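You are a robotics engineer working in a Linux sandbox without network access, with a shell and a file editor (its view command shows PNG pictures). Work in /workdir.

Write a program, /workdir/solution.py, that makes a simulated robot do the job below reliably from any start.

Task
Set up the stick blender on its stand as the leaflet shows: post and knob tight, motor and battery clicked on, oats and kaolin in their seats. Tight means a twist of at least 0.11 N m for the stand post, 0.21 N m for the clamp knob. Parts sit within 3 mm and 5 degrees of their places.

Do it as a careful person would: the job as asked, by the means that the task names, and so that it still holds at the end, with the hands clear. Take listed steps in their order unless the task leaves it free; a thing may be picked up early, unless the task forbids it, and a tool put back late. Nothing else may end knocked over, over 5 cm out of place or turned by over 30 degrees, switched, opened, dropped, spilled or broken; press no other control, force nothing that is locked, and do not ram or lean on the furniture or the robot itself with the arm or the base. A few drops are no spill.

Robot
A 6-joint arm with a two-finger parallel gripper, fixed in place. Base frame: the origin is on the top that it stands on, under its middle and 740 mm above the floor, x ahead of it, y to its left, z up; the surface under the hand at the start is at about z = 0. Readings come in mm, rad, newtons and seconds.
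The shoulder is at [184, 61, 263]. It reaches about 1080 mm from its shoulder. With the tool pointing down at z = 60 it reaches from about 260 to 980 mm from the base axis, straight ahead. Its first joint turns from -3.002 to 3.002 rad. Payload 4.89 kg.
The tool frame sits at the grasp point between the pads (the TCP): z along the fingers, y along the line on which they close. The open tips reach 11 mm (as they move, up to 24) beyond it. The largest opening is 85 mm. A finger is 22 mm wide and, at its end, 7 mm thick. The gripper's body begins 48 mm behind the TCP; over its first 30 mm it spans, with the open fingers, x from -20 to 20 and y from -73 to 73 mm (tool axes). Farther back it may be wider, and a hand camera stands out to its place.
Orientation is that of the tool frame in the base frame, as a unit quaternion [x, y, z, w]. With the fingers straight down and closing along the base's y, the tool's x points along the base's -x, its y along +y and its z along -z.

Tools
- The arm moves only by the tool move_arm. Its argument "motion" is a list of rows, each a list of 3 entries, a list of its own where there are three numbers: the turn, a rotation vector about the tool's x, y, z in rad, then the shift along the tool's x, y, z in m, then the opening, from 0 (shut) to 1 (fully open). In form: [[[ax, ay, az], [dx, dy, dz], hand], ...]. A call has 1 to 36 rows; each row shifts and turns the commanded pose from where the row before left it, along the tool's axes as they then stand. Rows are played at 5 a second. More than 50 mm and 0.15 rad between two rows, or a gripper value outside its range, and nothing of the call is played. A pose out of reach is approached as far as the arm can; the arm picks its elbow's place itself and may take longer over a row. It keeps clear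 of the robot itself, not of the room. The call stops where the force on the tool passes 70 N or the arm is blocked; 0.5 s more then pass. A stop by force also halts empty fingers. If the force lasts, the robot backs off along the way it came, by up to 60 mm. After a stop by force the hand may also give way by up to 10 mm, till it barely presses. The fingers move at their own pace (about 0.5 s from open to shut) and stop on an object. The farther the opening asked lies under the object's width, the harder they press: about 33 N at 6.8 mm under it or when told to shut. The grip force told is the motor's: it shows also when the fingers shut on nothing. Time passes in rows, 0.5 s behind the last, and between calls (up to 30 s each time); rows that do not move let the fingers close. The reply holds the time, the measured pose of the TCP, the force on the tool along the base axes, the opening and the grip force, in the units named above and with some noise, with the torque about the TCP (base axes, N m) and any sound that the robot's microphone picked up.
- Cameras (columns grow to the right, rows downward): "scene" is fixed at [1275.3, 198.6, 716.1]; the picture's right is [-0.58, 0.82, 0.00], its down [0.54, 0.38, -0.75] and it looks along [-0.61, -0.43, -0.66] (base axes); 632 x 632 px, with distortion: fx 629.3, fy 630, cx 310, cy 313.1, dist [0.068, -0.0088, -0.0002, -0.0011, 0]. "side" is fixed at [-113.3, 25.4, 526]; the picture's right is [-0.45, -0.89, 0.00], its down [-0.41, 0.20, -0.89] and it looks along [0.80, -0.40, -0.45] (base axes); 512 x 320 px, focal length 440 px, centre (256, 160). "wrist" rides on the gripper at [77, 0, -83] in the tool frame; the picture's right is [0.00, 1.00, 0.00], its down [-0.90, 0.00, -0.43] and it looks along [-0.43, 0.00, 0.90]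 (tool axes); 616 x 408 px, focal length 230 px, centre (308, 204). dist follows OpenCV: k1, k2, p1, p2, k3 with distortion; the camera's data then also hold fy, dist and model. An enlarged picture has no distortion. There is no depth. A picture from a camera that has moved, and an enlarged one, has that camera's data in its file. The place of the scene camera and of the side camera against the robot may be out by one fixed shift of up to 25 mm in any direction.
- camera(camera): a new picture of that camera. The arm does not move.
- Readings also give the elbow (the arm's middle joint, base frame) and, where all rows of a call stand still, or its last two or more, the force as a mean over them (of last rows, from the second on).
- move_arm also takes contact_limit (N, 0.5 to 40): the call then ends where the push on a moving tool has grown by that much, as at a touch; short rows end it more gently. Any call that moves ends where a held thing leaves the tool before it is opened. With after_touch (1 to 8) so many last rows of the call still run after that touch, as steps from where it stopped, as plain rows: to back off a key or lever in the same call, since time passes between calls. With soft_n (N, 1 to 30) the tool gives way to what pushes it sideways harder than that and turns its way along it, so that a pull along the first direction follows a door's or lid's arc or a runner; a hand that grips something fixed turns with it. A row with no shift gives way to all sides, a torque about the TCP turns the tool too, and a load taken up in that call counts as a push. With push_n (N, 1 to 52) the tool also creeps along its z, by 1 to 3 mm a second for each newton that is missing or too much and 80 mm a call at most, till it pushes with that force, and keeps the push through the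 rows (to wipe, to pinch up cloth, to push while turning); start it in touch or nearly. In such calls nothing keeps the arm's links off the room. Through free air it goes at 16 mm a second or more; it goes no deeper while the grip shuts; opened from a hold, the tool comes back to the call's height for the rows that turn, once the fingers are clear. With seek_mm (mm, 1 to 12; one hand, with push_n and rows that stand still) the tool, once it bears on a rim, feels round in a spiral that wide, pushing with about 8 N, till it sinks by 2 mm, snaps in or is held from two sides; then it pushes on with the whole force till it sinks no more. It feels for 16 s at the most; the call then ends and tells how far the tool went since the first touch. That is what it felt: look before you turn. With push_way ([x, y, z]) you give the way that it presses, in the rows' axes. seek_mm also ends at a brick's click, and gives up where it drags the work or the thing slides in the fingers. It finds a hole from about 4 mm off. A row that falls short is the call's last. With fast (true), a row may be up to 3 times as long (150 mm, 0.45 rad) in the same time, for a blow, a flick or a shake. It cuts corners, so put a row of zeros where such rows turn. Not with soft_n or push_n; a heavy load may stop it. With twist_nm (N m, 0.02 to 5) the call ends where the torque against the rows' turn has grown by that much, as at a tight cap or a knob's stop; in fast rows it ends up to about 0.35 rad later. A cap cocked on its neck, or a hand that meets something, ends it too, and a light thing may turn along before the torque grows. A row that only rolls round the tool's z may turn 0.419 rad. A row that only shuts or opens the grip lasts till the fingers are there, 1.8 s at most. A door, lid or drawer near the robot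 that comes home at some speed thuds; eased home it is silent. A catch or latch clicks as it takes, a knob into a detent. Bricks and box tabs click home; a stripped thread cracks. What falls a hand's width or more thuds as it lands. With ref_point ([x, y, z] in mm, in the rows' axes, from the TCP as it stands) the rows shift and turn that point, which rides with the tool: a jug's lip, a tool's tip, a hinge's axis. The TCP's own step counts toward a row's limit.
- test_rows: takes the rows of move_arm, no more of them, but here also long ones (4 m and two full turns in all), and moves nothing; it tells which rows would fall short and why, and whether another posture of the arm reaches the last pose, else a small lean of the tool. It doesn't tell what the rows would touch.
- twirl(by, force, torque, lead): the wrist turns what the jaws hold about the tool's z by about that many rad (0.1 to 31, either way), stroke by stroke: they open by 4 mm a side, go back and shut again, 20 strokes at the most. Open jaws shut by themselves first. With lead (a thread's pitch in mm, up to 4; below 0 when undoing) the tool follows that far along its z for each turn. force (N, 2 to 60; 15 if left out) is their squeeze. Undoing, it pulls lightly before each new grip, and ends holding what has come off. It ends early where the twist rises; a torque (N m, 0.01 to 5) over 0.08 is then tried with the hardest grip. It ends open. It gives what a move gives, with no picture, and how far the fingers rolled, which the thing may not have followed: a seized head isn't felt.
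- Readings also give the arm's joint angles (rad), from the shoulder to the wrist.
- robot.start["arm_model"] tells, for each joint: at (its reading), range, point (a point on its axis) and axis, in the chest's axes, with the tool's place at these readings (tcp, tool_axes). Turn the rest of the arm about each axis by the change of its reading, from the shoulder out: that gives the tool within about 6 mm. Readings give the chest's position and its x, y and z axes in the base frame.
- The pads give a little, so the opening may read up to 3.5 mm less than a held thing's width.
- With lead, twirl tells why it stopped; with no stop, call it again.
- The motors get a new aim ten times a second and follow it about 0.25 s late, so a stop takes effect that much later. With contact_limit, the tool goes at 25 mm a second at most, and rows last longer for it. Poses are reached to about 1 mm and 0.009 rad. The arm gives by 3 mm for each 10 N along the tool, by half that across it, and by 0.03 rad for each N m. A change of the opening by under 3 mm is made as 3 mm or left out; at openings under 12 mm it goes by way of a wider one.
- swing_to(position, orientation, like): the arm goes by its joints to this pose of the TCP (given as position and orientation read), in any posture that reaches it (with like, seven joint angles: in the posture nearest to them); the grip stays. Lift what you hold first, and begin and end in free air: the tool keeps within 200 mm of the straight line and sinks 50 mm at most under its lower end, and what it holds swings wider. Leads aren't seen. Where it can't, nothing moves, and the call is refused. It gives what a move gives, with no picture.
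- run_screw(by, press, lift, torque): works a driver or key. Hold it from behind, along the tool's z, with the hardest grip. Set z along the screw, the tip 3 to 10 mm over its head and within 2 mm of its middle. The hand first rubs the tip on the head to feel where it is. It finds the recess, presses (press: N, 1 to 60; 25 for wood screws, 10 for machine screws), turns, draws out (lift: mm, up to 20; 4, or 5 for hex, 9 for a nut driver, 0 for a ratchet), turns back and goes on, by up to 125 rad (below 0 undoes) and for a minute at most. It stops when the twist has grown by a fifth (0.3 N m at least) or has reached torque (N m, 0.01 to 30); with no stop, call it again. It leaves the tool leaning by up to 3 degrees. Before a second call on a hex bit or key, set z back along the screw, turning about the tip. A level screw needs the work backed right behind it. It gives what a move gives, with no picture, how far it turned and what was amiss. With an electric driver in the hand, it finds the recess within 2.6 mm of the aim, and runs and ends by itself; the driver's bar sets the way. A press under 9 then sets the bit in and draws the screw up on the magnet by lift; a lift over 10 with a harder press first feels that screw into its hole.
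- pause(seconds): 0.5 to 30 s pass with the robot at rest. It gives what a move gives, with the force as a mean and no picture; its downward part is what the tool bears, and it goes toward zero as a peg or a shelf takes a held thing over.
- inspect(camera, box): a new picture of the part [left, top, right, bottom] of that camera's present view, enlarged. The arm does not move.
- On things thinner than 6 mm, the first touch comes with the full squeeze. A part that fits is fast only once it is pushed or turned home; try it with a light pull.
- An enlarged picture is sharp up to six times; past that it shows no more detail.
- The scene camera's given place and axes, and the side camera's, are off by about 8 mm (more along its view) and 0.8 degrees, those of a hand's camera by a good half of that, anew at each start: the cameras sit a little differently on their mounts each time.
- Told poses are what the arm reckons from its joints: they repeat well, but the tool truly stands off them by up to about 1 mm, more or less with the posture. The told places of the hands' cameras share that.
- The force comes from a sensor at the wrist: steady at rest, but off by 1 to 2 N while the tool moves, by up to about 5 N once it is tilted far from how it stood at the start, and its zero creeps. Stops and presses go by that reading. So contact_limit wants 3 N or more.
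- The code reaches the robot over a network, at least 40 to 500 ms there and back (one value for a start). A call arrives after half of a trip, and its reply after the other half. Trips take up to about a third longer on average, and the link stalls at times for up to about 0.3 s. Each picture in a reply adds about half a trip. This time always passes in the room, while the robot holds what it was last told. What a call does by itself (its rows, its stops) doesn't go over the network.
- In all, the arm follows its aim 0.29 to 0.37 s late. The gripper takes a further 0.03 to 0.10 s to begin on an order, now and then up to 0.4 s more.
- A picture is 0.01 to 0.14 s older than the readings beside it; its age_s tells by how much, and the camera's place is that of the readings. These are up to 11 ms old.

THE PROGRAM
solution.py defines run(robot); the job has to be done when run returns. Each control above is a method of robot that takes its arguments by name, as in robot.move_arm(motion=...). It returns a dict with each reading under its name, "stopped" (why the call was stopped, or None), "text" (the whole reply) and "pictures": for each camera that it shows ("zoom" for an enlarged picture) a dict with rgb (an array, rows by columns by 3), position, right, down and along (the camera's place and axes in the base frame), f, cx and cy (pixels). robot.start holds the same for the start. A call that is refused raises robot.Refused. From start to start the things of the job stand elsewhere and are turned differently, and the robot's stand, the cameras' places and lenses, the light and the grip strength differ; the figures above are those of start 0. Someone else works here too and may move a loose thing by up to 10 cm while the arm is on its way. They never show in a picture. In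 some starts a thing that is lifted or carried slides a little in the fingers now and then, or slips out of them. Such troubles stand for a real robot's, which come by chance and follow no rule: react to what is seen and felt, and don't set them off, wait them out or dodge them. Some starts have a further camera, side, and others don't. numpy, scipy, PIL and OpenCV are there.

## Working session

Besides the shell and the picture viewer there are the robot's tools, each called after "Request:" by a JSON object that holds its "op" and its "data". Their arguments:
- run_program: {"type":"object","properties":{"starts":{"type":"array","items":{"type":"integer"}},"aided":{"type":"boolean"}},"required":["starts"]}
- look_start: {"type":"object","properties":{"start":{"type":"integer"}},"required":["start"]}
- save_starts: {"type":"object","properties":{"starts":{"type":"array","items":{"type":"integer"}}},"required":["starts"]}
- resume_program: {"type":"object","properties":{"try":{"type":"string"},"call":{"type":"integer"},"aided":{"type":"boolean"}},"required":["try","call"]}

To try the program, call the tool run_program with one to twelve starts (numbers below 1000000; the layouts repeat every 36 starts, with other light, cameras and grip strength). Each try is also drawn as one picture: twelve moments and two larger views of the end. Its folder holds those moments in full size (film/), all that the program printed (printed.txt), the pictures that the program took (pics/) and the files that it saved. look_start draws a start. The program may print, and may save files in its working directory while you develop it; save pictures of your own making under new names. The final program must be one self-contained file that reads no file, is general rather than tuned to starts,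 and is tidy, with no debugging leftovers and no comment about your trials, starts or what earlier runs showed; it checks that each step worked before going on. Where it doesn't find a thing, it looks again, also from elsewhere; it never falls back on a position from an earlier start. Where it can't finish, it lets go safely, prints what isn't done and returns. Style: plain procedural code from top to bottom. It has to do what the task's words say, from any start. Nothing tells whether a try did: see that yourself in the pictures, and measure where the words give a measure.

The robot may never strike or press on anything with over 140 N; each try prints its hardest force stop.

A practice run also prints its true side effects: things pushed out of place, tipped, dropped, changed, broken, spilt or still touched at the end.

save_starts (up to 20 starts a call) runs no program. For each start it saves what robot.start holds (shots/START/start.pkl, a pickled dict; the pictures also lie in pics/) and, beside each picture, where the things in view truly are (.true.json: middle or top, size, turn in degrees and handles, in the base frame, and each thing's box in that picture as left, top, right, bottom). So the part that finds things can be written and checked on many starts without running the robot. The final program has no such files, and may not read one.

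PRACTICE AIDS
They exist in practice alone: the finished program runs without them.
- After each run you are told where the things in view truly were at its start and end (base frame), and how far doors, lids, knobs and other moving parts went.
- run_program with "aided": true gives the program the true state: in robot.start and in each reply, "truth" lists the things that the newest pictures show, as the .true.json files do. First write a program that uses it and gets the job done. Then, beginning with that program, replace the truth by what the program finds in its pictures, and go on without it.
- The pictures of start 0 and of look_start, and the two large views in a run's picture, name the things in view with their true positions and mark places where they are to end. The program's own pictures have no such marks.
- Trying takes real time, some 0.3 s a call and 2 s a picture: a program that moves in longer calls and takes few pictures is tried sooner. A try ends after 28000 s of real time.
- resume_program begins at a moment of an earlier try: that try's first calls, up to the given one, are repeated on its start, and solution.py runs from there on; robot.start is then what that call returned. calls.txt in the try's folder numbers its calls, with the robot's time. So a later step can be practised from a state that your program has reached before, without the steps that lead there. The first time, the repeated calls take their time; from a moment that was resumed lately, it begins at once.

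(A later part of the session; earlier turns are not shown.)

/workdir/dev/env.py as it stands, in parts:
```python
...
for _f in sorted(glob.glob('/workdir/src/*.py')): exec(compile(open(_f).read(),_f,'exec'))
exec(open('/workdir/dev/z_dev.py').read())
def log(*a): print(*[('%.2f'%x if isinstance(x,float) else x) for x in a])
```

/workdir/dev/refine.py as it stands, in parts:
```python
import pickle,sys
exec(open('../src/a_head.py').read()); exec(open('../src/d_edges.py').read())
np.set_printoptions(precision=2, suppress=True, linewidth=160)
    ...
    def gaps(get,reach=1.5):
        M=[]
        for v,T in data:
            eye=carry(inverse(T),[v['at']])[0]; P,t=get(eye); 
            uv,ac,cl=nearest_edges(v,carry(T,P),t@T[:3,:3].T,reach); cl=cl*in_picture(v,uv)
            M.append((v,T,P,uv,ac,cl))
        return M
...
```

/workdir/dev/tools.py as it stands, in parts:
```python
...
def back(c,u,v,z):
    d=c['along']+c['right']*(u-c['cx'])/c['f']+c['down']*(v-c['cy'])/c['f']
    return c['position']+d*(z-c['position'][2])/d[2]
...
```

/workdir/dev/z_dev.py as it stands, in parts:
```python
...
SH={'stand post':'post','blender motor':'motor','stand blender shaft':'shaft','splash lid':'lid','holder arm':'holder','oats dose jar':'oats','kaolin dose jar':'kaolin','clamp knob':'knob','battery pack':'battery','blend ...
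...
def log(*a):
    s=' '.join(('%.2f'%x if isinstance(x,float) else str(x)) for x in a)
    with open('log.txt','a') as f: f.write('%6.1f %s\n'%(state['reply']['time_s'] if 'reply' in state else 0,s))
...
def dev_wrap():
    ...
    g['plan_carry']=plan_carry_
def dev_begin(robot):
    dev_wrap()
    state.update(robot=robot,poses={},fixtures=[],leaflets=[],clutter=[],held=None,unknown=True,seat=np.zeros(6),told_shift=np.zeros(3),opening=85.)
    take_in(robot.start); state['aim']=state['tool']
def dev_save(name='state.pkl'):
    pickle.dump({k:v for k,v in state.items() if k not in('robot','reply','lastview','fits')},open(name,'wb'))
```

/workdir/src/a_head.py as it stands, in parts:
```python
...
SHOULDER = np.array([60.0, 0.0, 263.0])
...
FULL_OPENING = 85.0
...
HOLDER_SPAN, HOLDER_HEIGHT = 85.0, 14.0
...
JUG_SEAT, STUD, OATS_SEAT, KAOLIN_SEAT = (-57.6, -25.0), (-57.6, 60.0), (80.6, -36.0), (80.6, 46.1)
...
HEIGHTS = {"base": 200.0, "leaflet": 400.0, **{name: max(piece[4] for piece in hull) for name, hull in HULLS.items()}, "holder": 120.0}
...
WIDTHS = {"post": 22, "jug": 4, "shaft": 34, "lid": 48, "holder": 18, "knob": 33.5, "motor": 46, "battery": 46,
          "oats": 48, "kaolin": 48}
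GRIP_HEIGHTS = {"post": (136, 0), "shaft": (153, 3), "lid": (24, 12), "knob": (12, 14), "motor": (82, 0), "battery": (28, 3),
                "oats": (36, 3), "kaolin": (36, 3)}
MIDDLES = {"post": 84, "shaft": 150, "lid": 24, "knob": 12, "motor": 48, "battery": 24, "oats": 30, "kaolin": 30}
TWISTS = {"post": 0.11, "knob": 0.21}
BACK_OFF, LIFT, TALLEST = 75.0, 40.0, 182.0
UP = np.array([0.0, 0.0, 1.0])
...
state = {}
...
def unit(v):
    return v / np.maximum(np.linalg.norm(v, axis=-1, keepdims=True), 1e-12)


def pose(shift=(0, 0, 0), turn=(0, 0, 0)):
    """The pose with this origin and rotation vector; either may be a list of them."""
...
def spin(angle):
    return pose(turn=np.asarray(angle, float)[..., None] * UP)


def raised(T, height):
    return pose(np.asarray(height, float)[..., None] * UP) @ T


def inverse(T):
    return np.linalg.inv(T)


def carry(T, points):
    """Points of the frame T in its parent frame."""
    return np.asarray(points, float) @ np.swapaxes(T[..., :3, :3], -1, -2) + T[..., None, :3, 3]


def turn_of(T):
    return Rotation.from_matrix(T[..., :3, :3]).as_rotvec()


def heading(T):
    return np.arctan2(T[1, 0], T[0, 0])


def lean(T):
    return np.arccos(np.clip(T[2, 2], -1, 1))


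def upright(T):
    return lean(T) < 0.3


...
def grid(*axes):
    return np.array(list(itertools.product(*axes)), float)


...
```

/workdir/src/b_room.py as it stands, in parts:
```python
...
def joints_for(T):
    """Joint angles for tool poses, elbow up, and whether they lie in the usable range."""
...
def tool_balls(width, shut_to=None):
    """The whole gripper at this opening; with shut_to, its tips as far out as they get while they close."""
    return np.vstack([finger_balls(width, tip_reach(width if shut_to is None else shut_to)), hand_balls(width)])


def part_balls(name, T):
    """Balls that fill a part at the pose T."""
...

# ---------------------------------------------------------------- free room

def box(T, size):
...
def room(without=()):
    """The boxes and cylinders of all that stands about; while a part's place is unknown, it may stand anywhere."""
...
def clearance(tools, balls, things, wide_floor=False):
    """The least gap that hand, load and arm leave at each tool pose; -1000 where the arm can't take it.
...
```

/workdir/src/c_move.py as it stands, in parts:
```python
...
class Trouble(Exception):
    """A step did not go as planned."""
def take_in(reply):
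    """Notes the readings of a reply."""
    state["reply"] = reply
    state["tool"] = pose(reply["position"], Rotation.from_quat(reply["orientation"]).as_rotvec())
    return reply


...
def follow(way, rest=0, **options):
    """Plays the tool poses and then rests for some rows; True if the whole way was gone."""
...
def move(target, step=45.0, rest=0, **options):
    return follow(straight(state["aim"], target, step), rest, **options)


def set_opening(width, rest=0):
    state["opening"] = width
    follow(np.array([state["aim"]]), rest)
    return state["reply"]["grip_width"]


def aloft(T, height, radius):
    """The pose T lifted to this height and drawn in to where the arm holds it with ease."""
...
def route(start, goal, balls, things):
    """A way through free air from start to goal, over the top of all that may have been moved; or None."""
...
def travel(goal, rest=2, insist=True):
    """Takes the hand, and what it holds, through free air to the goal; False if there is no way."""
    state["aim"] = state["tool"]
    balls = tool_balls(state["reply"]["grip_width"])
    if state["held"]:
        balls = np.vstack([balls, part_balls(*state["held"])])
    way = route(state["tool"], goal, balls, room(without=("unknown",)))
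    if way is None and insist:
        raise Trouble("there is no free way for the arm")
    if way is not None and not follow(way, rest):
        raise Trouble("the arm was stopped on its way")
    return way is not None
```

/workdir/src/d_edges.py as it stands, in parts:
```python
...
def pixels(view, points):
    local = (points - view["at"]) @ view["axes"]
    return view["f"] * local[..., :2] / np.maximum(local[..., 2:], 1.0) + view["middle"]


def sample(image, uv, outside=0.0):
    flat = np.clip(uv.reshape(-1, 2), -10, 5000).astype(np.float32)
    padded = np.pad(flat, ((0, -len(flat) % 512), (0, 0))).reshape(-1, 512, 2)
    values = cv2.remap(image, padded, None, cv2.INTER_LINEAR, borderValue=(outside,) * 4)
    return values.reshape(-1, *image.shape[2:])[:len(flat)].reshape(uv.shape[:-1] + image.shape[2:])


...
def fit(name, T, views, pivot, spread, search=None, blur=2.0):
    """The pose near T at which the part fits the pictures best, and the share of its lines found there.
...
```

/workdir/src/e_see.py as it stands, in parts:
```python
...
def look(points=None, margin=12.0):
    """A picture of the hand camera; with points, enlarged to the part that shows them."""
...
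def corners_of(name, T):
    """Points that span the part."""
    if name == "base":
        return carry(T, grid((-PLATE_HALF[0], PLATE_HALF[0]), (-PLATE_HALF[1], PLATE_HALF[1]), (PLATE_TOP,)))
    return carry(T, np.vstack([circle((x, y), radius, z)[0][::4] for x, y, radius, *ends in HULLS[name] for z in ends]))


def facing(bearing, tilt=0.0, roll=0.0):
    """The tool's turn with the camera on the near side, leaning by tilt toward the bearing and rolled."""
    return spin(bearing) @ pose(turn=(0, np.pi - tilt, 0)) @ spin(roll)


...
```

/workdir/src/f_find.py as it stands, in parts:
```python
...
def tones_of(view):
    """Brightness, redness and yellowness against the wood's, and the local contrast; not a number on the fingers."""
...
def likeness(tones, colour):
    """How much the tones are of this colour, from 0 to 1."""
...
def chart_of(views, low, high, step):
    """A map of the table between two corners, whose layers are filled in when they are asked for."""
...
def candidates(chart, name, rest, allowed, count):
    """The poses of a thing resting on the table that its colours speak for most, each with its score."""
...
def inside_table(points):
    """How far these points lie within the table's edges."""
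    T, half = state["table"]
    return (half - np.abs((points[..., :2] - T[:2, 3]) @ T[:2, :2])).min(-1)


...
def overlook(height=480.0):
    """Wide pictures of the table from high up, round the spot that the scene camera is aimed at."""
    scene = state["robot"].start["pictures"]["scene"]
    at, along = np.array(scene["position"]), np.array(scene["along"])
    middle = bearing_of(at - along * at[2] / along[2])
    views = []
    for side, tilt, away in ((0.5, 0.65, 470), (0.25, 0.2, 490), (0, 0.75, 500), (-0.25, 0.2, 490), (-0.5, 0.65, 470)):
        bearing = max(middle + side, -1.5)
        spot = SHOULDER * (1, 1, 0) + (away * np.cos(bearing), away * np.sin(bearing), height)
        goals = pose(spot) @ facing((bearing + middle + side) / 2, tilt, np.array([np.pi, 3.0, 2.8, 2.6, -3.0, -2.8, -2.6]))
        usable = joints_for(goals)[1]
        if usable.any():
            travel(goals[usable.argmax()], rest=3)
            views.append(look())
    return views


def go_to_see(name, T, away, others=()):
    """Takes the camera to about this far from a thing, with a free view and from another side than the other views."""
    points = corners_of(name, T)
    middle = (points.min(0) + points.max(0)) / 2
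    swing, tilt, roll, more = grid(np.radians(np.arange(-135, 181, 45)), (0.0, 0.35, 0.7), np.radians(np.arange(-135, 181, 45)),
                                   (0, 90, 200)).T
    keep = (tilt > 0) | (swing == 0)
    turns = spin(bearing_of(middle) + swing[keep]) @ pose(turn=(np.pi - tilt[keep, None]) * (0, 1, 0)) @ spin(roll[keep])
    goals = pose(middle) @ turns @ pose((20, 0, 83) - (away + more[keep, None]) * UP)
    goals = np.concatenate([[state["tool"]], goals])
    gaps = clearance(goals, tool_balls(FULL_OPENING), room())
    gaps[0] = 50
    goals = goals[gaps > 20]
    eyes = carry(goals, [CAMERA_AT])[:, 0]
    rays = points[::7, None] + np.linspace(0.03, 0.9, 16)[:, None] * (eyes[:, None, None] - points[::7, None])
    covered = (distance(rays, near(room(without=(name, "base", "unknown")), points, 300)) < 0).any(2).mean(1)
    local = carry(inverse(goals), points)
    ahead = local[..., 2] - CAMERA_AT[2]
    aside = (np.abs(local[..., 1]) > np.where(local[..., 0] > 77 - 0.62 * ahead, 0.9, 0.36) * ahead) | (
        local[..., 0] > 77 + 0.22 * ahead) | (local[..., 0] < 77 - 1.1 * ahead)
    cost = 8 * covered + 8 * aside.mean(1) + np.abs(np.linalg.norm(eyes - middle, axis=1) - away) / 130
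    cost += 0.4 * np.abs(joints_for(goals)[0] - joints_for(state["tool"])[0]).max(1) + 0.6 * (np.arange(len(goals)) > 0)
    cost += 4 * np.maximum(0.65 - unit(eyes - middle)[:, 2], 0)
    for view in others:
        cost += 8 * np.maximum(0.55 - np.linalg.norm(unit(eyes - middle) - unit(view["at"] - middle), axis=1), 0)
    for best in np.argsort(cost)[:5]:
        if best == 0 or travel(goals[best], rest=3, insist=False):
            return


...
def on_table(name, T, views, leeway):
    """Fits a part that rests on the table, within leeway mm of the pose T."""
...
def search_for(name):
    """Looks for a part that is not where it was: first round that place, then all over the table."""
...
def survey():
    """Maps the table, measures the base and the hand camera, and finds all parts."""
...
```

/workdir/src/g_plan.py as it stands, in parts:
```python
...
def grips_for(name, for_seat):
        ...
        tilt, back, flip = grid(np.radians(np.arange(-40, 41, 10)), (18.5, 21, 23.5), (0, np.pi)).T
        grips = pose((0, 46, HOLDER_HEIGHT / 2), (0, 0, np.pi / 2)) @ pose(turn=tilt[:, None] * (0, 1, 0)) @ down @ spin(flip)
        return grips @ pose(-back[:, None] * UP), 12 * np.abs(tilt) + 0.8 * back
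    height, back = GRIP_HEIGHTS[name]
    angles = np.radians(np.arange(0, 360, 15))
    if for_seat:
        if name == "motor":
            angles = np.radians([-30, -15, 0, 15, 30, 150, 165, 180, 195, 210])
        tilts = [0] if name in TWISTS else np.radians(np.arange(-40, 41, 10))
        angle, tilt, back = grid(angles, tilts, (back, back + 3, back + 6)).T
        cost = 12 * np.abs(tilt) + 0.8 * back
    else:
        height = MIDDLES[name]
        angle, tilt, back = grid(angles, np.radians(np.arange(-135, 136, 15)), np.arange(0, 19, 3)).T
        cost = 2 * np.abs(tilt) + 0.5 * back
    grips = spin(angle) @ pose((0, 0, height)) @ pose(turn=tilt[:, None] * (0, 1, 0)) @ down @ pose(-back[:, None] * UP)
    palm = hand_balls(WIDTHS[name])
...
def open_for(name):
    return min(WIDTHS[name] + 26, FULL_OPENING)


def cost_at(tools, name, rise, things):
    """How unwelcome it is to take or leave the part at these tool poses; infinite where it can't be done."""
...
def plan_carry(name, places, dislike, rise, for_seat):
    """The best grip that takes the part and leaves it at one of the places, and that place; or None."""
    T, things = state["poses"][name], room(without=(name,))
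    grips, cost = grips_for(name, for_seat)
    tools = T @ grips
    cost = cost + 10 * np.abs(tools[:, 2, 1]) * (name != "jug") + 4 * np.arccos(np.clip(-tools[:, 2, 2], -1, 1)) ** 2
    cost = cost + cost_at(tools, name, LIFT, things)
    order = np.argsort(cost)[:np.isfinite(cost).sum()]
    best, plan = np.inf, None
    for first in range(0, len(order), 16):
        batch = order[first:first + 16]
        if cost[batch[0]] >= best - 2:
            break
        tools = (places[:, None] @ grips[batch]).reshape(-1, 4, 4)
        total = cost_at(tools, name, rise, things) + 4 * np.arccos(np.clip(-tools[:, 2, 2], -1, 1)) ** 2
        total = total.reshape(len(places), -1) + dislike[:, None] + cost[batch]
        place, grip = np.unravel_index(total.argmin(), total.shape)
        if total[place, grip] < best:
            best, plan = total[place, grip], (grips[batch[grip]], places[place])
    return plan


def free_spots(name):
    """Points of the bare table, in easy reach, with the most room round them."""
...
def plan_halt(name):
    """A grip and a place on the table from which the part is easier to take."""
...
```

```bash
cd /workdir; python3 - <<'E'
import re
def sub(f,a,b,n=1):
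    s=open(f).read(); assert s.count(a)>=1,(f,a); open(f,'w').write(s.replace(a,b) if n==0 else s.replace(a,b,n))
sub('src/a_head.py','''TWISTS = {"post": 0.11, "knob": 0.21}
''','''
# The leaflet's steps: where on the base each part ends and how high, from how far above it is brought in,
# and how far above its seat it may first touch.
STEPS = {
    "post": (STUD, 16.0, 35, 18), "jug": (JUG_SEAT, 16.0, 25, 12), "shaft": (JUG_SEAT, 20.0, 135, 6),
    "lid": (JUG_SEAT, 130.0, 85, 6), "holder": (JUG_SEAT, 164.2, 48, 6), "knob": (STUD, 178.5, 28, 16),
    "motor": (JUG_SEAT, 186.0, 30, 16), "battery": (JUG_SEAT, 290.5, 27, 15),
    "oats": (OATS_SEAT, 16.0, 22, 10), "kaolin": (KAOLIN_SEAT, 16.0, 22, 10),
}
# Screwed parts: the twist to be given, a margin over what counts as tight, and the length of the thread.
THREADS = {"post": (0.16, 3.5), "knob": (0.29, 7.0)}
PITCH = 1.25
CLICKED = ("motor", "battery")
# The motor's buttons lie along its x, at these heights.
BUTTON_RADIUS, BUTTON_HEIGHTS = 24.0, (78.0, 93.0)
''')
sub('src/g_plan.py','name in TWISTS','name in THREADS')
sub('src/f_find.py','''        bearing = max(middle + side, -1.5)
        spot = SHOULDER * (1, 1, 0) + (away * np.cos(bearing), away * np.sin(bearing), height)
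        goals = pose(spot) @ facing((bearing + middle + side) / 2, tilt, np.array([np.pi, 3.0, 2.8, 2.6, -3.0, -2.8, -2.6]))
        usable = joints_for(goals)[1]
        if usable.any():
            travel(goals[usable.argmax()], rest=3)
            views.append(look())
''','''        short, roll = grid(np.arange(0, 0.9, 0.1), (np.pi, 3.0, 2.8, 2.6, -3.0, -2.8, -2.6)).T
        bearing = middle + side + short
        spots = SHOULDER * (1, 1, 0) + np.c_[away * np.cos(bearing), away * np.sin(bearing), height + 0 * bearing]
        goals = pose(spots) @ facing(bearing - short / 2, tilt, roll)
        usable = clearance(goals, tool_balls(FULL_OPENING), room()) > 15
        if usable.any() and travel(goals[usable.argmax()], rest=3, insist=False):
            views.append(look())
''')
E
cat > src/h_hand.py <<'E'
# ---------------------------------------------------------------- taking and leaving a part

def in_hand(leeway=6.0):
    """Measures how the part sits in the fingers; True if it is there."""
    name, held = state["held"]
    if state["reply"]["grip_width"] < WIDTHS[name] - (2 if name == "jug" else 6):
        return False
    view = look(corners_of(name, state["tool"] @ held), 10 + leeway)
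    steps = np.linspace(-1, 1, 7)
    search = grid(leeway * steps, [0], leeway * steps, [0], leeway / 60 * steps, [0])
    loose = 0.03 if name in ("jug", "holder") else 0
    spread = (leeway / 2, 0.5, leeway / 2, 0.003 + loose, leeway / 120, loose)
    T, share = fit(name, view["tool"] @ held, [view], view["tool"], np.minimum(spread, (0.5, 0.5, 0.5, 0.01, 0.004, 0.01)), blur=1.0)
    slid, slid_share = fit(name, view["tool"] @ held, [view], view["tool"], spread, search, blur=max(leeway / 3, 1.5))
    if slid_share > share + 0.03:
        T, share = slid, slid_share
    if share > 0.3:
        state["held"] = name, inverse(view["tool"]) @ T
    return share > 0.3 or (leeway < 10 and in_hand(18.0))


def check_hold():
    if not in_hand():
        raise Trouble(f"the {state['held'][0]} slipped in the fingers")


def find_buttons():
    """Looks round the standing motor till its buttons show, and turns its frame toward them."""
    T, views, toward = state["poses"]["motor"], [], None
    angles = np.radians(np.arange(0, 360, 2))
    outward = np.c_[np.cos(angles), np.sin(angles), 0 * angles]
    for _ in range(7):
        go_to_see("motor", T, 260, views if toward is None else (), toward, steep=0.5)
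        views.append(look(corners_of("motor", T), 25))
        T, share = on_table("motor", T, views[-1:], 6)
        if share < 0.3:
            return
        tones, sight = tones_of(views[-1]), unit((views[-1]["at"] - T[:3, 3]) * (1, 1, 0))
        green = np.mean([likeness(sample(tones, pixels(views[-1], T[:3, 3] + BUTTON_RADIUS * outward + (height + off) * UP), np.nan), "green")
                         for height in BUTTON_HEIGHTS for off in (-2, 0, 2)], 0)
        green = np.where((outward @ sight > 0.3) & (green > 0.4), green, 0)
        if green.sum() > 3:
            toward = unit(green @ outward)
            state["poses"]["motor"] = pose(T[:3, 3]) @ spin(np.arctan2(toward[1], toward[0]))
            if toward @ sight > 0.85 or len(views) > 1 and views[-2].get("buttons"):
                return
            views[-1]["buttons"] = True


def approach(name, plan_for):
    """Takes the open hand to where it has the part in view, right before a grip that plan_for gives."""
    for _ in range(4):
        if name == "motor" and upright(state["poses"][name]):
            find_buttons()
        plan = plan_for()
        if plan is None:
            return None
        before = state["poses"][name]
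        set_opening(open_for(name))
        travel(before @ plan[0] @ pose((0, 0, -BACK_OFF)), rest=3)
        T, share = on_table(name, before, [look(corners_of(name, before), 25)], 12)
        if share < (0.28 if name == "jug" else 0.4):
            search_for(name)
            continue
        state["poses"][name] = T
        if np.isfinite(cost_at((T @ plan[0])[None], name, LIFT, room(without=(name,)))[0]):
            return plan
    raise Trouble(f"the {name} was not found where the hand came for it")


def grasp(name, grip):
    """Goes in along the fingers, shuts them on the part and lifts it."""
    tool = state["poses"][name] @ grip
    move(tool @ pose((0, 0, -BACK_OFF)))
    if not move(tool, 5.0, rest=2, contact_limit=5):
        move(tool @ pose((0, 0, -BACK_OFF)))
        raise Trouble(f"the hand met something on its way to the {name}")
    set_opening(WIDTHS[name] + 8)
    width = set_opening(max(WIDTHS[name] - 12, 0), rest=2)
    if not WIDTHS[name] - (2 if name == "jug" else 5) < width < WIDTHS[name] + 6:
        let_go(name)
        raise Trouble(f"the fingers missed the {name}")
    state["held"] = name, inverse(tool) @ state["poses"].pop(name)
    move(raised(tool, LIFT), 10.0, rest=2)
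    check_hold()


def held_pose():
    return state["tool"] @ state["held"][1]


def let_go(name):
    """Opens the fingers and draws them back."""
    if state["held"]:
        state["poses"][name] = held_pose()
        state["held"] = None
    state["aim"] = state["tool"]
    set_opening(min(WIDTHS[name] + 10, FULL_OPENING), rest=1)
    set_opening(open_for(name))
    move(state["aim"] @ pose((0, 0, -BACK_OFF)), 15.0, rest=2)


def hover(place, rise):
    """Brings the held part over its place."""
    travel(raised(place, rise) @ inverse(state["held"][1]), rest=3)
    check_hold()


def lower(place, rise, above=6.0):
    """Takes the held part down till it touches; gives how high over its place it stopped."""
    tool = place @ inverse(state["held"][1])
    move(raised(tool, rise), rest=2)
    if move(raised(tool, above), 3.0, contact_limit=4):
        move(raised(tool, -4), 1.0, contact_limit=4)
    return held_pose()[2, 3] - place[2, 3]


def set_down(place):
    """Stands the held part on the table."""
    name = state["held"][0]
    hover(place, LIFT)
    if lower(place, LIFT) > 4:
        move(raised(state["aim"], LIFT), 10.0)
        raise Trouble(f"the {name} met something on its way to the table")
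    let_go(name)
    state["poses"][name] = place


def take(name, places, rise):
    """Takes the part with a grip that suits one of the places, setting it down in between if need be."""
    for _ in range(4):
        plan = approach(name, lambda: plan_carry(name, places, np.zeros(len(places)), rise, True))
        halt = plan is None
        if halt:
            plan = approach(name, lambda: plan_halt(name))
        if plan is None:
            break
        grasp(name, plan[0])
        if not halt:
            return
        set_down(plan[1])
    raise Trouble(f"there is no way to take the {name}")


E
cat > src/i_steps.py <<'E'
# ---------------------------------------------------------------- keeping track of the stand

def seat_of(name):
    """The part's pose on the base, as the leaflet has it."""
    spot, height = STEPS[name][:2]
    return state["poses"]["base"] @ pose((*spot, height)) @ spin(-np.pi / 2 * (name == "motor"))


def places_for(name):
    """The poses in which the part may be put on, in line with what it goes onto."""
    seat, poses = seat_of(name), state["poses"]
    under = {"lid": "shaft", "holder": "shaft", "motor": "shaft", "battery": "motor"}.get(name)
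    if under:
        axis = poses[under][:3, 3] + poses[under][:3, 2] * (seat[2, 3] - poses[under][2, 3])
        off = (axis - seat[:3, 3]) * (1, 1, 0)
        if name == "holder":
            post = seat @ pose((0, HOLDER_SPAN, 0))
            return (post @ spin(np.clip(off @ seat[:3, 0] / HOLDER_SPAN, -0.04, 0.04)) @ inverse(post) @ seat)[None]
        seat = pose(off * (0.6 if name == "lid" else 1)) @ seat
    return seat @ spin(np.radians(np.arange(0, 1 if name in ("jug", "motor") else 360, 15)))


def shift_stand(base):
    """Notes that the base, with all that is on it, stands elsewhere."""
    change = base @ inverse(state["poses"]["base"])
    for name in ["base"] + state["done"]:
        state["poses"][name] = change @ state["poses"][name]


def base_stays(views, slack):
    """Follows the base if the pictures show it more than slack mm from its place; True if it is still there."""
    base = state["poses"]["base"]
    T, share = on_table("base", base, views, 6)
    if share < 0.35:
        views = []
        for _ in range(3):
            go_to_see("base", base, 430, views)
            views.append(look())
        chart = chart_of(views, base[:2, 3] - 330, base[:2, 3] + 330, 4.0)
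        guesses = [base] + [T for _, T in candidates(chart, "base", np.eye(4), inside_table(chart["cells"]) > 20, 3)]
        T, share = max((on_table("base", guess, views, 16) for guess in guesses), key=lambda result: result[1])
        T, share = on_table("base", T, [look(corners_of("base", T))] + views, 4)
        if share < 0.35:
            raise Trouble("the base is not to be found")
    moved = np.linalg.norm(corners_of("base", T) - corners_of("base", base), axis=1).max() > slack
    if moved:
        shift_stand(T)
    return not moved


def measure(name, views):
    """Measures a part on the stand anew; True if the pictures show it."""
    T = state["poses"][name]
    steps = np.linspace(-3, 3, 5)
    T, share = fit(name, T, views, T @ pose((0, 0, HEIGHTS[name] / 2 * (name != "holder"))),
                   (2, 2, 2, 0.015, 0.015, 0.04 * (name in ("jug", "holder"))), grid(steps, steps, steps, [0], [0], [0]), blur=1.5)
    if share > 0.25:
        state["poses"][name] = T
    return share > 0.25


def sits(name):
    """Whether the part, as last measured, is where the leaflet has it."""
    off = inverse(seat_of(name)) @ state["poses"][name]
    middle = np.array([0, 0, HEIGHTS[name] / 2 * (name != "holder")])
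    miss = carry(off, [middle])[0] - middle
    turned = abs(heading(off)) if name in ("jug", "holder") else 0
    return np.linalg.norm(miss) < 2.6 and abs(miss[2]) < (1.3 if name in THREADS else 2.0) and max(lean(off), turned) < 0.065


def inspect_step(name):
    """Looks at the part that has just been put on from two sides; True if it sits."""
    shown = [name] + ["shaft"] * (name in ("lid", "holder", "knob"))
    views, wide = [], []
    for count in range(4):
        if count:
            go_to_see(name, state["poses"][name], 280, views)
        views.append(look(np.vstack([corners_of(part, state["poses"][part]) for part in shown])))
        wide.append(look(corners_of("base", state["poses"]["base"])))
        if count:
            base_stays(wide, 0.8)
            if all([measure(part, views) for part in shown]) and sits(name):
                return True
    return False


# ---------------------------------------------------------------- fastening

def press(force, rows=8, **options):
    """Pushes the held part straight down with this force; True if it clicks."""
    down = -state["tool"][2, :3]
    follow(np.array([state["tool"]]), rows, push_n=force, push_way=down.tolist(), **options)
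    return "heard:" in state["reply"]["text"]


def ease_in(place, allowed):
    """Helps the held part down, with a light push, till it is no higher than allowed."""
    for options in ({}, {"soft_n": 2}, {"seek_mm": 3}):
        if held_pose()[2, 3] - place[2, 3] > allowed:
            press(8, **options)
    if held_pose()[2, 3] - place[2, 3] > allowed:
        raise Trouble(f"the {state['held'][0]} does not go down to its seat")


def screw_on(name, place):
    """Turns the part, which stands on its thread, till it is tight."""
    twist, length = THREADS[name]
    high = np.clip(held_pose()[2, 3] - place[2, 3], 0, length)
    state["held"], state["poses"][name] = None, place
    grip = sum(GRIP_HEIGHTS[name])
    set_opening(WIDTHS[name] + 12, rest=1)
    for _ in range(8):
        roll = heading(state["tool"] @ pose(turn=(0, np.pi, 0)))
        move(pose(place[:3, 3] + (grip + high) * UP) @ spin(roll) @ pose(turn=(0, np.pi, 0)), 2.0, rest=2)
        before = state["tool"][2, 3]
        reply = take_in(state["robot"].twirl(by=16, force=15, torque=twist, lead=PITCH))
        state["aim"], state["opening"] = state["tool"], reply["grip_width"]
        if "torque asked for" in (reply["stopped"] or ""):
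            return
        high = max(high - (before - state["tool"][2, 3]), 0)
    let_go(name)
    raise Trouble(f"the {name} does not get tight")


def click_on(name, place):
    """Pushes the part home."""
    for force in (12, 22, 32):
        if press(force, 10):
            press(force, 4)
            break
    else:
        if held_pose()[2, 3] - place[2, 3] > 1.5:
            raise Trouble(f"the {name} does not click on")
    press(2, 6)


# ---------------------------------------------------------------- the job

def put_on(name):
    """One try at a step of the leaflet."""
    rise, above = STEPS[name][2:]
    for _ in range(4):
        if not state["held"]:
            take(name, places_for(name), rise)
        places = places_for(name)
        cost = cost_at(places @ inverse(state["held"][1]), name, rise, room())
        if not np.isfinite(cost.min()):
            put_aside()
            continue
        place = places[cost.argmin()]
        hover(place, rise)
        if base_stays([look(corners_of("base", state["poses"]["base"]))], 2.5):
            break
    else:
        raise Trouble(f"there is no way to put the {name} on")
    lower(place, rise, above)
    try:
        ease_in(place, THREADS[name][1] + 1.5 if name in THREADS else above - 4 if name in CLICKED else 1.6)
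        if name in CLICKED:
            click_on(name, place)
    except Trouble:
        move(raised(place, rise) @ inverse(state["held"][1]), 5.0)
        raise
    if name in THREADS:
        screw_on(name, place)
    let_go(name)
    state["poses"][name] = place
    if not inspect_step(name):
        raise Trouble(f"the {name} does not sit in its place")


def put_aside():
    """Stands the held part on a free spot of the table."""
    name, held = state["held"]
    spots = free_spots(name)
    spot, angle = grid(range(len(spots)), np.radians(np.arange(0, 360, 30))).reshape(-1, 2).T
    places = pose(spots[spot.astype(int)]) @ spin(angle)
    cost = cost_at(places @ inverse(held), name, LIFT, room()) + 0.7 * spot
    if not np.isfinite(cost).any():
        raise Trouble(f"there is no room to put the {name} down")
    set_down(places[cost.argmin()])


def recover(name):
    """After a mishap, finds out where the part is."""
    take_in(state["robot"].pause(seconds=1.0))
    state["aim"] = state["tool"]
    if state["held"] and not in_hand():
        state["poses"][name], state["held"] = held_pose(), None
        search_for(name)


def do_step(name):
    for _ in range(5):
        try:
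            return put_on(name)
        except Trouble as trouble:
            print(f"{trouble}; trying again")
            recover(name)
    raise Trouble(f"the {name} could not be put on")


def clear_off():
    """Puts down what the hand holds and takes it up and away."""
    try:
        if state["held"]:
            put_aside()
        travel(aloft(state["tool"], 480, 480), insist=False)
    except Trouble as trouble:
        print(trouble)


def run(robot):
    state.clear()
    state.update(robot=robot, poses={}, done=[], fixtures=[], leaflets=[], clutter=[], held=None, unknown=True,
                 seat=np.zeros(6), told_shift=np.zeros(3), opening=FULL_OPENING)
    take_in(robot.start)
    state["aim"] = state["tool"]
    try:
        survey()
        for name in STEPS:
            do_step(name)
            state["done"].append(name)
    except (Trouble, robot.Refused) as trouble:
        print(f"Stopped: {trouble}")
    clear_off()
    missing = [name for name in STEPS if name not in state["done"]]
    print("Not done: " + ", ".join(missing) if missing else "The blender is set up.")
E
python3 - <<'E'
def sub(f,a,b,n=1):
    s=open(f).read(); assert s.count(a)>=1,(f,a); open(f,'w').write(s.replace(a,b,n))
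sub('/workdir/src/f_find.py','''def go_to_see(name, T, away, others=()):
    """Takes the camera to about this far from a thing, with a free view and from another side than the other views."""''','''def go_to_see(name, T, away, others=(), toward=None, steep=0.8):
    """Takes the camera to about this far from a thing, with a free view and from another side than the other views.

    toward is the side to look from, steep the sine of the angle at which to look down.
    """''')
sub('/workdir/src/f_find.py','''    cost += 4 * np.maximum(0.65 - unit(eyes - middle)[:, 2], 0)
''','''    cost += 4 * np.maximum(np.abs(unit(eyes - middle)[:, 2] - steep) - 0.2, 0)
    if toward is not None:
        cost += 6 * (1 - unit((eyes - middle) * (1, 1, 0)) @ toward)
''')
sub('/workdir/src/f_find.py','''    gaps = clearance(goals, tool_balls(FULL_OPENING), room())
    gaps[0] = 50''','''    gaps = clearance(goals, loaded_balls(FULL_OPENING), room())
    gaps[0] = 50''')
sub('/workdir/src/c_move.py','''    balls = tool_balls(state["reply"]["grip_width"])
    if state["held"]:
        balls = np.vstack([balls, part_balls(*state["held"])])
    way = route(state["tool"], goal, balls, room(without=("unknown",)))''','''    way = route(state["tool"], goal, loaded_balls(state["reply"]["grip_width"]), room(without=("unknown",)))''')
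sub('/workdir/src/b_room.py','''# ---------------------------------------------------------------- free room
''','''def loaded_balls(width):
    """The gripper with what it holds."""
    return np.vstack([tool_balls(width)] + [part_balls(*held) for held in [state["held"]] if held])


# ---------------------------------------------------------------- free room
''')
sub('/workdir/src/g_plan.py','''    T, things = state["poses"][name], room(without=(name,))
''','''    T, things = state["poses"][name], room(without=(name,))
    if for_seat and name == "motor" and not upright(T):
        return None
''')
sub('/workdir/dev/z_dev.py','''def dev_begin(robot):''','''class Spy:
    def __init__(s,r): s.r=r; s.start=r.start; s.Refused=r.Refused; s.T={}; s.note(r.start)
    def note(s,reply):
        for t in reply.get('truth') or []:
            n=SH.get(t['name'],t['name']); v=np.array([*t['centre'],t.get('yaw',0),t.get('tilt',0)],float); o=s.T.get(n)
            held=state.get('held') and state['held'][0]==n
            if o is not None and not held and (np.abs(v[:3]-o[:3]).max()>=1 or abs(v[4]-o[4])>=1 or abs(v[3]-o[3])>=2): log('TRUTH',n,o,'->',v)
            s.T[n]=v
        state['truth']=s.T
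        return reply
    def __getattr__(s,k):
        f=getattr(s.r,k)
        return lambda *a,**kw: s.note(f(*a,**kw))
_run=run
def run(robot):
    dev_wrap(); g=globals()
    for fn in ('lower','sits','base_stays','inspect_step','search_for','find_buttons','recover','put_aside','press','do_step'):
        def w(f,fn):
            def h(*a,**k):
                if fn in('search_for','recover','put_aside','do_step'): log('##',fn,*a)
                r=f(*a,**k)
                if fn=='lower': log('HIGH',state['held'][0],float(r))
                if fn=='press': log('PRESSED',a,k,held_pose()[:3,3],r)
                if fn=='sits': off=inverse(seat_of(a[0]))@state['poses'][a[0]]; log('SITS',a[0],r,off[:3,3],np.degrees(turn_of(off)),'pose',state['poses'][a[0]][:3,3],'truth',state['truth'].get(a[0]))
                if fn=='base_stays' and not r: log('BASE moved',state['poses']['base'][:3,3],np.degrees(heading(state['poses']['base'])))
                if fn=='find_buttons': log('BUTTONS',float(np.degrees(heading(state['poses']['motor']))),state['truth'].get('motor'))
                return r
            return h
        g[fn]=w(g[fn],fn)
    import builtins
    def print_(*a): log('PRINT',*a); builtins.print(*a)
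    g['print']=print_
    try: _run(Spy(robot))
    except Exception: log(traceback.format_exc()); builtins.print(traceback.format_exc()[-600:])
    log('cpu',time.process_time()); dev_save()
def dev_begin(robot):''')
sub('/workdir/dev/z_dev.py',"state['truth'].get(a[0])","state.get('truth',{}).get(a[0])")
E
dev/build.sh z_dev.py
```

```text
(no output)
```

Request:
{"op": "run_program", "data": {"starts": [0,1,2,3], "aided": true}}

```text
start 0: the program ran to its end; ended at 572 s after 184 calls; force stops 0; side effects: none; picture: runs/016_start0/film.png
truly, at the start (base frame, mm): blender stand base middle [708.0, -347.0, 15.0], turned -176.0 degrees; blending jug middle [942.0, -369.0, 60.0], turned 103.0 degrees; stand blender shaft middle [866.0, -158.0, 90.0], turned 146.0 degrees; splash lid middle [479.0, -415.0, 17.0], turned 180.0 degrees; holder arm middle [630.0, -75.0, 7.0], turned -70.0 degrees; oats dose jar middle [374.0, -543.0, 28.0], turned 74.0 degrees; kaolin dose jar middle [314.0, -317.0, 28.0], turned 174.0 degrees; stand post middle [481.0, -297.0, 16.0], turned 18.0 degrees; clamp knob middle [742.0, -171.0, 11.0], turned -163.0 degrees; blender motor middle [1025.0, -155.0, 23.0], turned 136.0 degrees; battery pack middle [390.0, -265.0, 22.0], turned -178.0 degrees; letter n block middle [255.0, -248.0, 12.0], turned -90.0 degrees; letter l block middle [200.0, -248.0, 12.0], turned 0.0 degrees; letter a block middle [255.0, -183.0, 12.0], turned 180.0 degrees; lock wedge middle [145.0, -293.0, 11.0], turned 180.0 degrees; letter t block middle [200.0, -183.0, 12.0], turned 180.0 degrees
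truly, at the end (base frame, mm): blender stand base middle [708.0, -347.0, 15.0], turned -176.0 degrees; blending jug middle [824.0, 23.0, 60.0], turned -150.0 degrees; stand blender shaft middle [866.0, -158.0, 90.0], turned 146.0 degrees; splash lid middle [479.0, -414.0, 17.0], turned 179.0 degrees; holder arm middle [630.0, -75.0, 7.0], turned -70.0 degrees; oats dose jar middle [374.0, -543.0, 28.0], turned 74.0 degrees; kaolin dose jar middle [314.0, -317.0, 28.0], turned 174.0 degrees; stand post middle [769.0, -403.0, 104.0], turned 118.0 degrees; clamp knob middle [742.0, -171.0, 11.0], turned -163.0 degrees; blender motor middle [1025.0, -155.0, 23.0], turned 136.0 degrees; battery pack middle [390.0, -265.0, 22.0], turned -178.0 degrees
truly, parts that move: light switch rocker turns from -7 (shut) to 7 (open) degrees: 7 at the start, 7 to 7 on the way, 7 at the end
the fingers missed the jug; trying again
the jug does not go down to its seat; trying again
the jug does not go down to its seat; trying again
the jug does not go down to its seat; trying again
the jug does not go down to its seat; trying again
Stopped: the jug could not be put on
Not done: jug, shaft, lid, holder, knob, motor, battery, oats, kaolin

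start 1: the program ran to its end; ended at 702 s after 254 calls; force stops 0; side effects: none; picture: runs/016_start1/film.png
truly, at the start (base frame, mm): blender stand base middle [805.0, -249.0, 15.0], turned 95.0 degrees; blending jug middle [1025.0, -381.0, 60.0], turned -83.0 degrees; stand blender shaft middle [950.0, -218.0, 90.0], turned 180.0 degrees; splash lid middle [551.0, -420.0, 17.0], turned 175.0 degrees; holder arm middle [617.0, -92.0, 7.0], turned -93.0 degrees; oats dose jar middle [466.0, -188.0, 28.0], turned -130.0 degrees; kaolin dose jar middle [367.0, -296.0, 28.0], turned 111.0 degrees; stand post middle [522.0, -310.0, 13.0], turned -30.0 degrees; clamp knob middle [360.0, -170.0, 11.0], turned 138.0 degrees; blender motor middle [961.0, -147.0, 23.0], turned 168.0 degrees; battery pack middle [647.0, -304.0, 22.0], turned -13.0 degrees; letter a block middle [305.0, -183.0, 12.0], turned 180.0 degrees; letter t block middle [250.0, -183.0, 12.0], turned 180.0 degrees; letter n block middle [305.0, -248.0, 12.0], turned -90.0 degrees; letter l block middle [250.0, -248.0, 12.0], turned 0.0 degrees; lock wedge middle [195.0, -293.0, 11.0], turned 180.0 degrees
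truly, at the end (base frame, mm): blender stand base middle [805.0, -248.0, 15.0], turned 95.0 degrees; blending jug middle [785.0, 16.0, 60.0], turned 140.0 degrees; stand blender shaft middle [950.0, -218.0, 90.0], turned 180.0 degrees; splash lid middle [551.0, -420.0, 17.0], turned 175.0 degrees; holder arm middle [617.0, -92.0, 7.0], turned -93.0 degrees; oats dose jar middle [466.0, -188.0, 28.0], turned -130.0 degrees; kaolin dose jar middle [367.0, -296.0, 28.0], turned 111.0 degrees; stand post middle [751.0, -311.0, 104.0], turned 149.0 degrees; clamp knob middle [360.0, -170.0, 11.0], turned 138.0 degrees; blender motor middle [961.0, -147.0, 23.0], turned 168.0 degrees; battery pack middle [647.0, -304.0, 22.0], turned -13.0 degrees
truly, parts that move: light switch rocker turns from -7 (shut) to 7 (open) degrees: 7 at the start, 7 to 7 on the way, 7 at the end
the jug does not sit in its place; trying again
the jug does not sit in its place; trying again
the jug does not go down to its seat; trying again
the jug does not go down to its seat; trying again
the jug does not go down to its seat; trying again
Stopped: the jug could not be put on
Not done: jug, shaft, lid, holder, knob, motor, battery, oats, kaolin

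start 2: the program ran to its end; ended at 1272 s after 473 calls; force stops 0; side effects: none; picture: runs/016_start2/film.png
truly, at the start (base frame, mm): blender stand base middle [600.0, -336.0, 15.0], turned 177.0 degrees; blending jug middle [850.0, -335.0, 60.0], turned 168.0 degrees; stand blender shaft middle [686.0, -104.0, 90.0], turned 143.0 degrees; splash lid middle [377.0, -411.0, 17.0], turned 178.0 degrees; holder arm middle [348.0, -221.0, 7.0], turned 95.0 degrees; oats dose jar middle [164.0, -363.0, 28.0], turned 73.0 degrees; kaolin dose jar middle [536.0, -78.0, 28.0], turned 101.0 degrees; stand post middle [374.0, -144.0, 13.0], turned 154.0 degrees; clamp knob middle [565.0, -184.0, 11.0], turned -49.0 degrees; blender motor middle [922.0, -86.0, 23.0], turned 30.0 degrees; battery pack middle [379.0, -302.0, 22.0], turned 59.0 degrees; letter n block middle [155.0, -248.0, 12.0], turned -90.0 degrees; letter a block middle [155.0, -183.0, 12.0], turned 180.0 degrees; letter l block middle [100.0, -248.0, 12.0], turned 0.0 degrees; letter t block middle [100.0, -183.0, 12.0], turned 180.0 degrees; lock wedge middle [45.0, -293.0, 11.0], turned 180.0 degrees
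truly, at the end (base frame, mm): blender stand base middle [600.0, -336.0, 15.0], turned 177.0 degrees; blending jug middle [666.0, -315.0, 76.0], turned 172.0 degrees; stand blender shaft middle [664.0, -314.0, 110.0], turned 124.0 degrees; splash lid middle [665.0, -315.0, 147.0], turned -160.0 degrees; holder arm middle [660.0, -352.0, 171.0], turned 173.0 degrees; oats dose jar middle [164.0, -363.0, 28.0], turned 73.0 degrees; kaolin dose jar middle [536.0, -78.0, 28.0], turned 101.0 degrees; stand post middle [655.0, -399.0, 104.0], turned 67.0 degrees; clamp knob middle [655.0, -399.0, 189.0], turned -127.0 degrees; blender motor middle [664.0, -314.0, 244.0], turned 180.0 degrees; battery pack middle [379.0, -302.0, 22.0], turned 59.0 degrees
the post slipped in the fingers; trying again
the jug does not go down to its seat; trying again
the arm was stopped on its way; trying again
the motor does not sit in its place; trying again
the motor does not sit in its place; trying again
the motor does not sit in its place; trying again
the motor does not sit in its place; trying again
Stopped: the motor could not be put on
Not done: motor, battery, oats, kaolin

start 3: the program ran to its end; ended at 1232 s after 451 calls; force stops 0; side effects: none; picture: runs/016_start3/film.png
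truly, at the start (base frame, mm): blender stand base middle [700.0, -349.0, 15.0], turned 174.0 degrees; blending jug middle [950.0, -357.0, 60.0], turned -142.0 degrees; stand blender shaft middle [916.0, -179.0, 90.0], turned 161.0 degrees; splash lid middle [474.0, -407.0, 17.0], turned 178.0 degrees; holder arm middle [464.0, -294.0, 7.0], turned 101.0 degrees; oats dose jar middle [357.0, -471.0, 28.0], turned 24.0 degrees; kaolin dose jar middle [319.0, -260.0, 28.0], turned -102.0 degrees; stand post middle [561.0, -203.0, 13.0], turned -169.0 degrees; clamp knob middle [791.0, -135.0, 11.0], turned 60.0 degrees; blender motor middle [929.0, -56.0, 23.0], turned -3.0 degrees; battery pack middle [700.0, -159.0, 22.0], turned -91.0 degrees; soap stamp leaflet middle [85.0, -517.0, 133.0], turned 180.0 degrees; lock wedge middle [145.0, -293.0, 11.0], turned 180.0 degrees; letter n block middle [255.0, -248.0, 12.0], turned -90.0 degrees; letter l block middle [200.0, -248.0, 12.0], turned 0.0 degrees; letter a block middle [255.0, -183.0, 12.0], turned 180.0 degrees
truly, at the end (base frame, mm): blender stand base middle [700.0, -349.0, 15.0], turned 174.0 degrees; blending jug middle [767.0, -333.0, 76.0], turned 172.0 degrees; stand blender shaft middle [766.0, -331.0, 110.0], turned 143.0 degrees; splash lid middle [767.0, -333.0, 147.0], turned -158.0 degrees; holder arm middle [760.0, -368.0, 171.0], turned 169.0 degrees; oats dose jar middle [357.0, -471.0, 28.0], turned 24.0 degrees; kaolin dose jar middle [319.0, -260.0, 28.0], turned -102.0 degrees; stand post middle [751.0, -415.0, 104.0], turned -34.0 degrees; clamp knob middle [751.0, -415.0, 189.0], turned -32.0 degrees; blender motor middle [767.0, -332.0, 244.0], turned 177.0 degrees; battery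 pack middle [700.0, -159.0, 22.0], turned -91.0 degrees
truly, parts that move: light switch rocker turns from -7 (shut) to 7 (open) degrees: 7 at the start, 7 to 7 on the way, 7 at the end
the motor does not sit in its place; trying again
the motor does not sit in its place; trying again
the motor does not sit in its place; trying again
the motor does not sit in its place; trying again
the motor does not sit in its place; trying again
Stopped: the motor could not be put on
Not done: motor, battery, oats, kaolin
```

```bash
cd /workdir; cat > dev/ev.sh <<'E'
#!/bin/bash
# ev.sh rundir [pattern]
grep -E "${2:-##|HIGH|PRESSED|SITS|BASE|BUTTONS|PRINT|TRUTH|cpu|stopped in.*(limit|left|blocked)}" /workdir/runs/$1/log.txt | sed -E 's/ +/ /g; s/\[ /[/g; s/ \]/]/g' | cut -c1-${3:-190}
E
chmod +x dev/ev.sh; dev/ev.sh 016_start0 | head -30; dev/ev.sh 016_start0 "jug|screw|grasp" | head -24
```

```text
 126.2 ## do_step post
 147.1 TRUTH lid [479. -415. 17. 180. 0.] -> [479. -414. 17. 179. 0.]
 168.6 HIGH post -0.21
 188.5 TRUTH post [499. -180. 88. 105. 0.] -> [500. -179. 88. 105. 0.]
 209.7 HIGH post 3.24
 212.9 TRUTH post [769. -403. 108. 109. 0.] -> [769. -403. 104. -86. 0.]
 275.7 TRUTH post [769. -403. 104. -86. 0.] -> [769. -403. 104. 118. 0.]
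 311.0 SITS post True [0.28 0.5 -1.18] [0.01 0.04 120.] pose [769.46 -402.98 14.82] truth [769. -403. 104. 118. 0.]
 311.0 ## do_step jug
 322.4 TRUTH jug [942. -369. 60. 103. 0.] -> [894. -349. 60. 102. 0.]
 335.5 PRINT the fingers missed the jug; trying again
 335.5 ## recover jug
 340.8 ## search_for jug
 399.2 HIGH jug 2.53
 402.0 PRESSED (8,) {} [765.14 -318.08 17.99] False
 404.9 PRESSED (8,) {'soft_n': 2} [765.24 -318.08 17.99] False
 422.1 PRESSED (8,) {'seek_mm': 3} [763.39 -316.06 17.68] False
 424.1 PRINT the jug does not go down to its seat; trying again
 424.1 ## recover jug
 439.5 HIGH jug 2.74
 442.3 PRESSED (8,) {} [764.32 -318.54 18.29] False
 445.2 PRESSED (8,) {'soft_n': 2} [764.27 -318.62 17.93] False
 462.5 PRESSED (8,) {'seek_mm': 3} [762.55 -315.81 17.75] False
 464.6 PRINT the jug does not go down to its seat; trying again
 464.6 ## recover jug
 479.7 HIGH jug 2.53
 482.5 PRESSED (8,) {} [763.86 -318.34 17.97] False
 485.3 PRESSED (8,) {'soft_n': 2} [764.14 -318.47 17.89] False
 502.5 PRESSED (8,) {'seek_mm': 3} [763.93 -315.81 18.06] False
 504.6 PRINT the jug does not go down to its seat; trying again
 82.9 confirm jug up sure 1.83 at [942.15 -363.94 0.] yaw 102 from [944. -365. 0.] share/col 0.55 0.91
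 141.2 move<grasp [494.5 -341. 91.6] F [-3.1, 0.9, -1.1] T [0.02, -0.3, -0.17] w 48.10 
 145.6 move<grasp [483.3 -302.7 28.2] F [-2.62, 0.51, -1.57] T [0.1, -0.26, -0.14] w 48.10 
 147.1 set_opening<grasp [483.4 -302.8 28.2] F [-2.69, 0.52, -1.49] T [0.09, -0.25, -0.13] w 30.10 
 149.0 set_opening<grasp [483.4 -302.9 28.4] F [-2.78, -0.13, -1.14] T [0.11, -0.26, -0.12] w 22.00 
 151.2 move<grasp [483.4 -303. 68.1] F [-2.81, 0.67, -3.55] T [0.1, -0.26, -0.17] w 22.00 
 182.7 move<grasp [499.8 -178.6 211.5] F [0.2, 0.1, 0.5] T [-0.01, 0.04, 0.02] w 48.10 
 187.1 move<grasp [499.8 -178.7 136.4] F [0.22, 0.12, 0.65] T [-0.04, 0.04, 0.02] w 48.10 
 188.5 set_opening<grasp [499.8 -178.7 136.4] F [0.11, 0.13, 0.75] T [0.01, 0.01, 0.02] w 30.10 
 190.3 set_opening<grasp [499.8 -178.7 136.4] F [-0.25, 0.03, 0.77] T [0.04, -0.02, 0.01] w 22.00 
 192.6 move<grasp [499.4 -178.8 176.1] F [-0.16, 0.14, -1.99] T [0.04, 0.0, 0.0] w 22.00 
 211.3 set_opening<screw_on [769.2 -402.4 156.1] F [0.19, 0.23, -0.19] T [-0.01, 0.03, 0.03] w 34.00 
 212.9 move<screw_on [769.7 -403. 155.2] F [-0.06, 0.4, 0.51] T [-0.03, 0.0, 0.02] w 34.00 
 274.1 screw_on<put_on [768.9 -402.7 153.2] F [0.16, 0.0, -0.08] T [0.01, 0.04, 0.01] w 33.10 fingers rolled: 16.005 | strokes: 7
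 275.7 move<screw_on [770.1 -402.2 153.2] F [0.07, 0.07, 0.14] T [-0.01, 0.01, 0.01] w 33.10 
 300.7 screw_on<put_on [769.4 -402.9 153.2] F [0.12, 0.27, 0.24] T [-0.02, 0.02, 0.0] w 33.10 the twist at the wrist rose to the torque asked for fingers rolled: 2.723 | strokes: 4
 311.0 ## do_step jug
 311.0 plan jug pick [896.28 -339.69 114.02] [0.08 -0.04 -1.] place [733.14 -359.77 130.02] [0.05 0.07 -1.] 0.10
 320.0 fit on_table jug share 0.57 at [941.73 -365.27 0.] moved [-0.42 -1.33 0.] turn [0. 0. 0.78]
 322.4 move<grasp [890. -338.1 189.] F [0.4, 0.8, 0.4] T [-0.09, 0.07, 0.0] w 30.10 
 322.4 TRUTH jug [942. -369. 60. 103. 0.] -> [894. -349. 60. 102. 0.]
 326.8 move<grasp [895.9 -340.9 114.2] F [0.39, 0.43, 0.56] T [-0.05, 0.09, 0.01] w 30.10 
 328.2 set_opening<grasp [895.9 -340.9 114.3] F [0.47, 0.55, 0.65] T [-0.05, 0.07, 0.01] w 12.10 
 330.0 set_opening<grasp [895.9 -340.9 114.2] F [0.47, 0.53, 0.65] T [-0.07, 0.1, 0.01] w 0.00 
```

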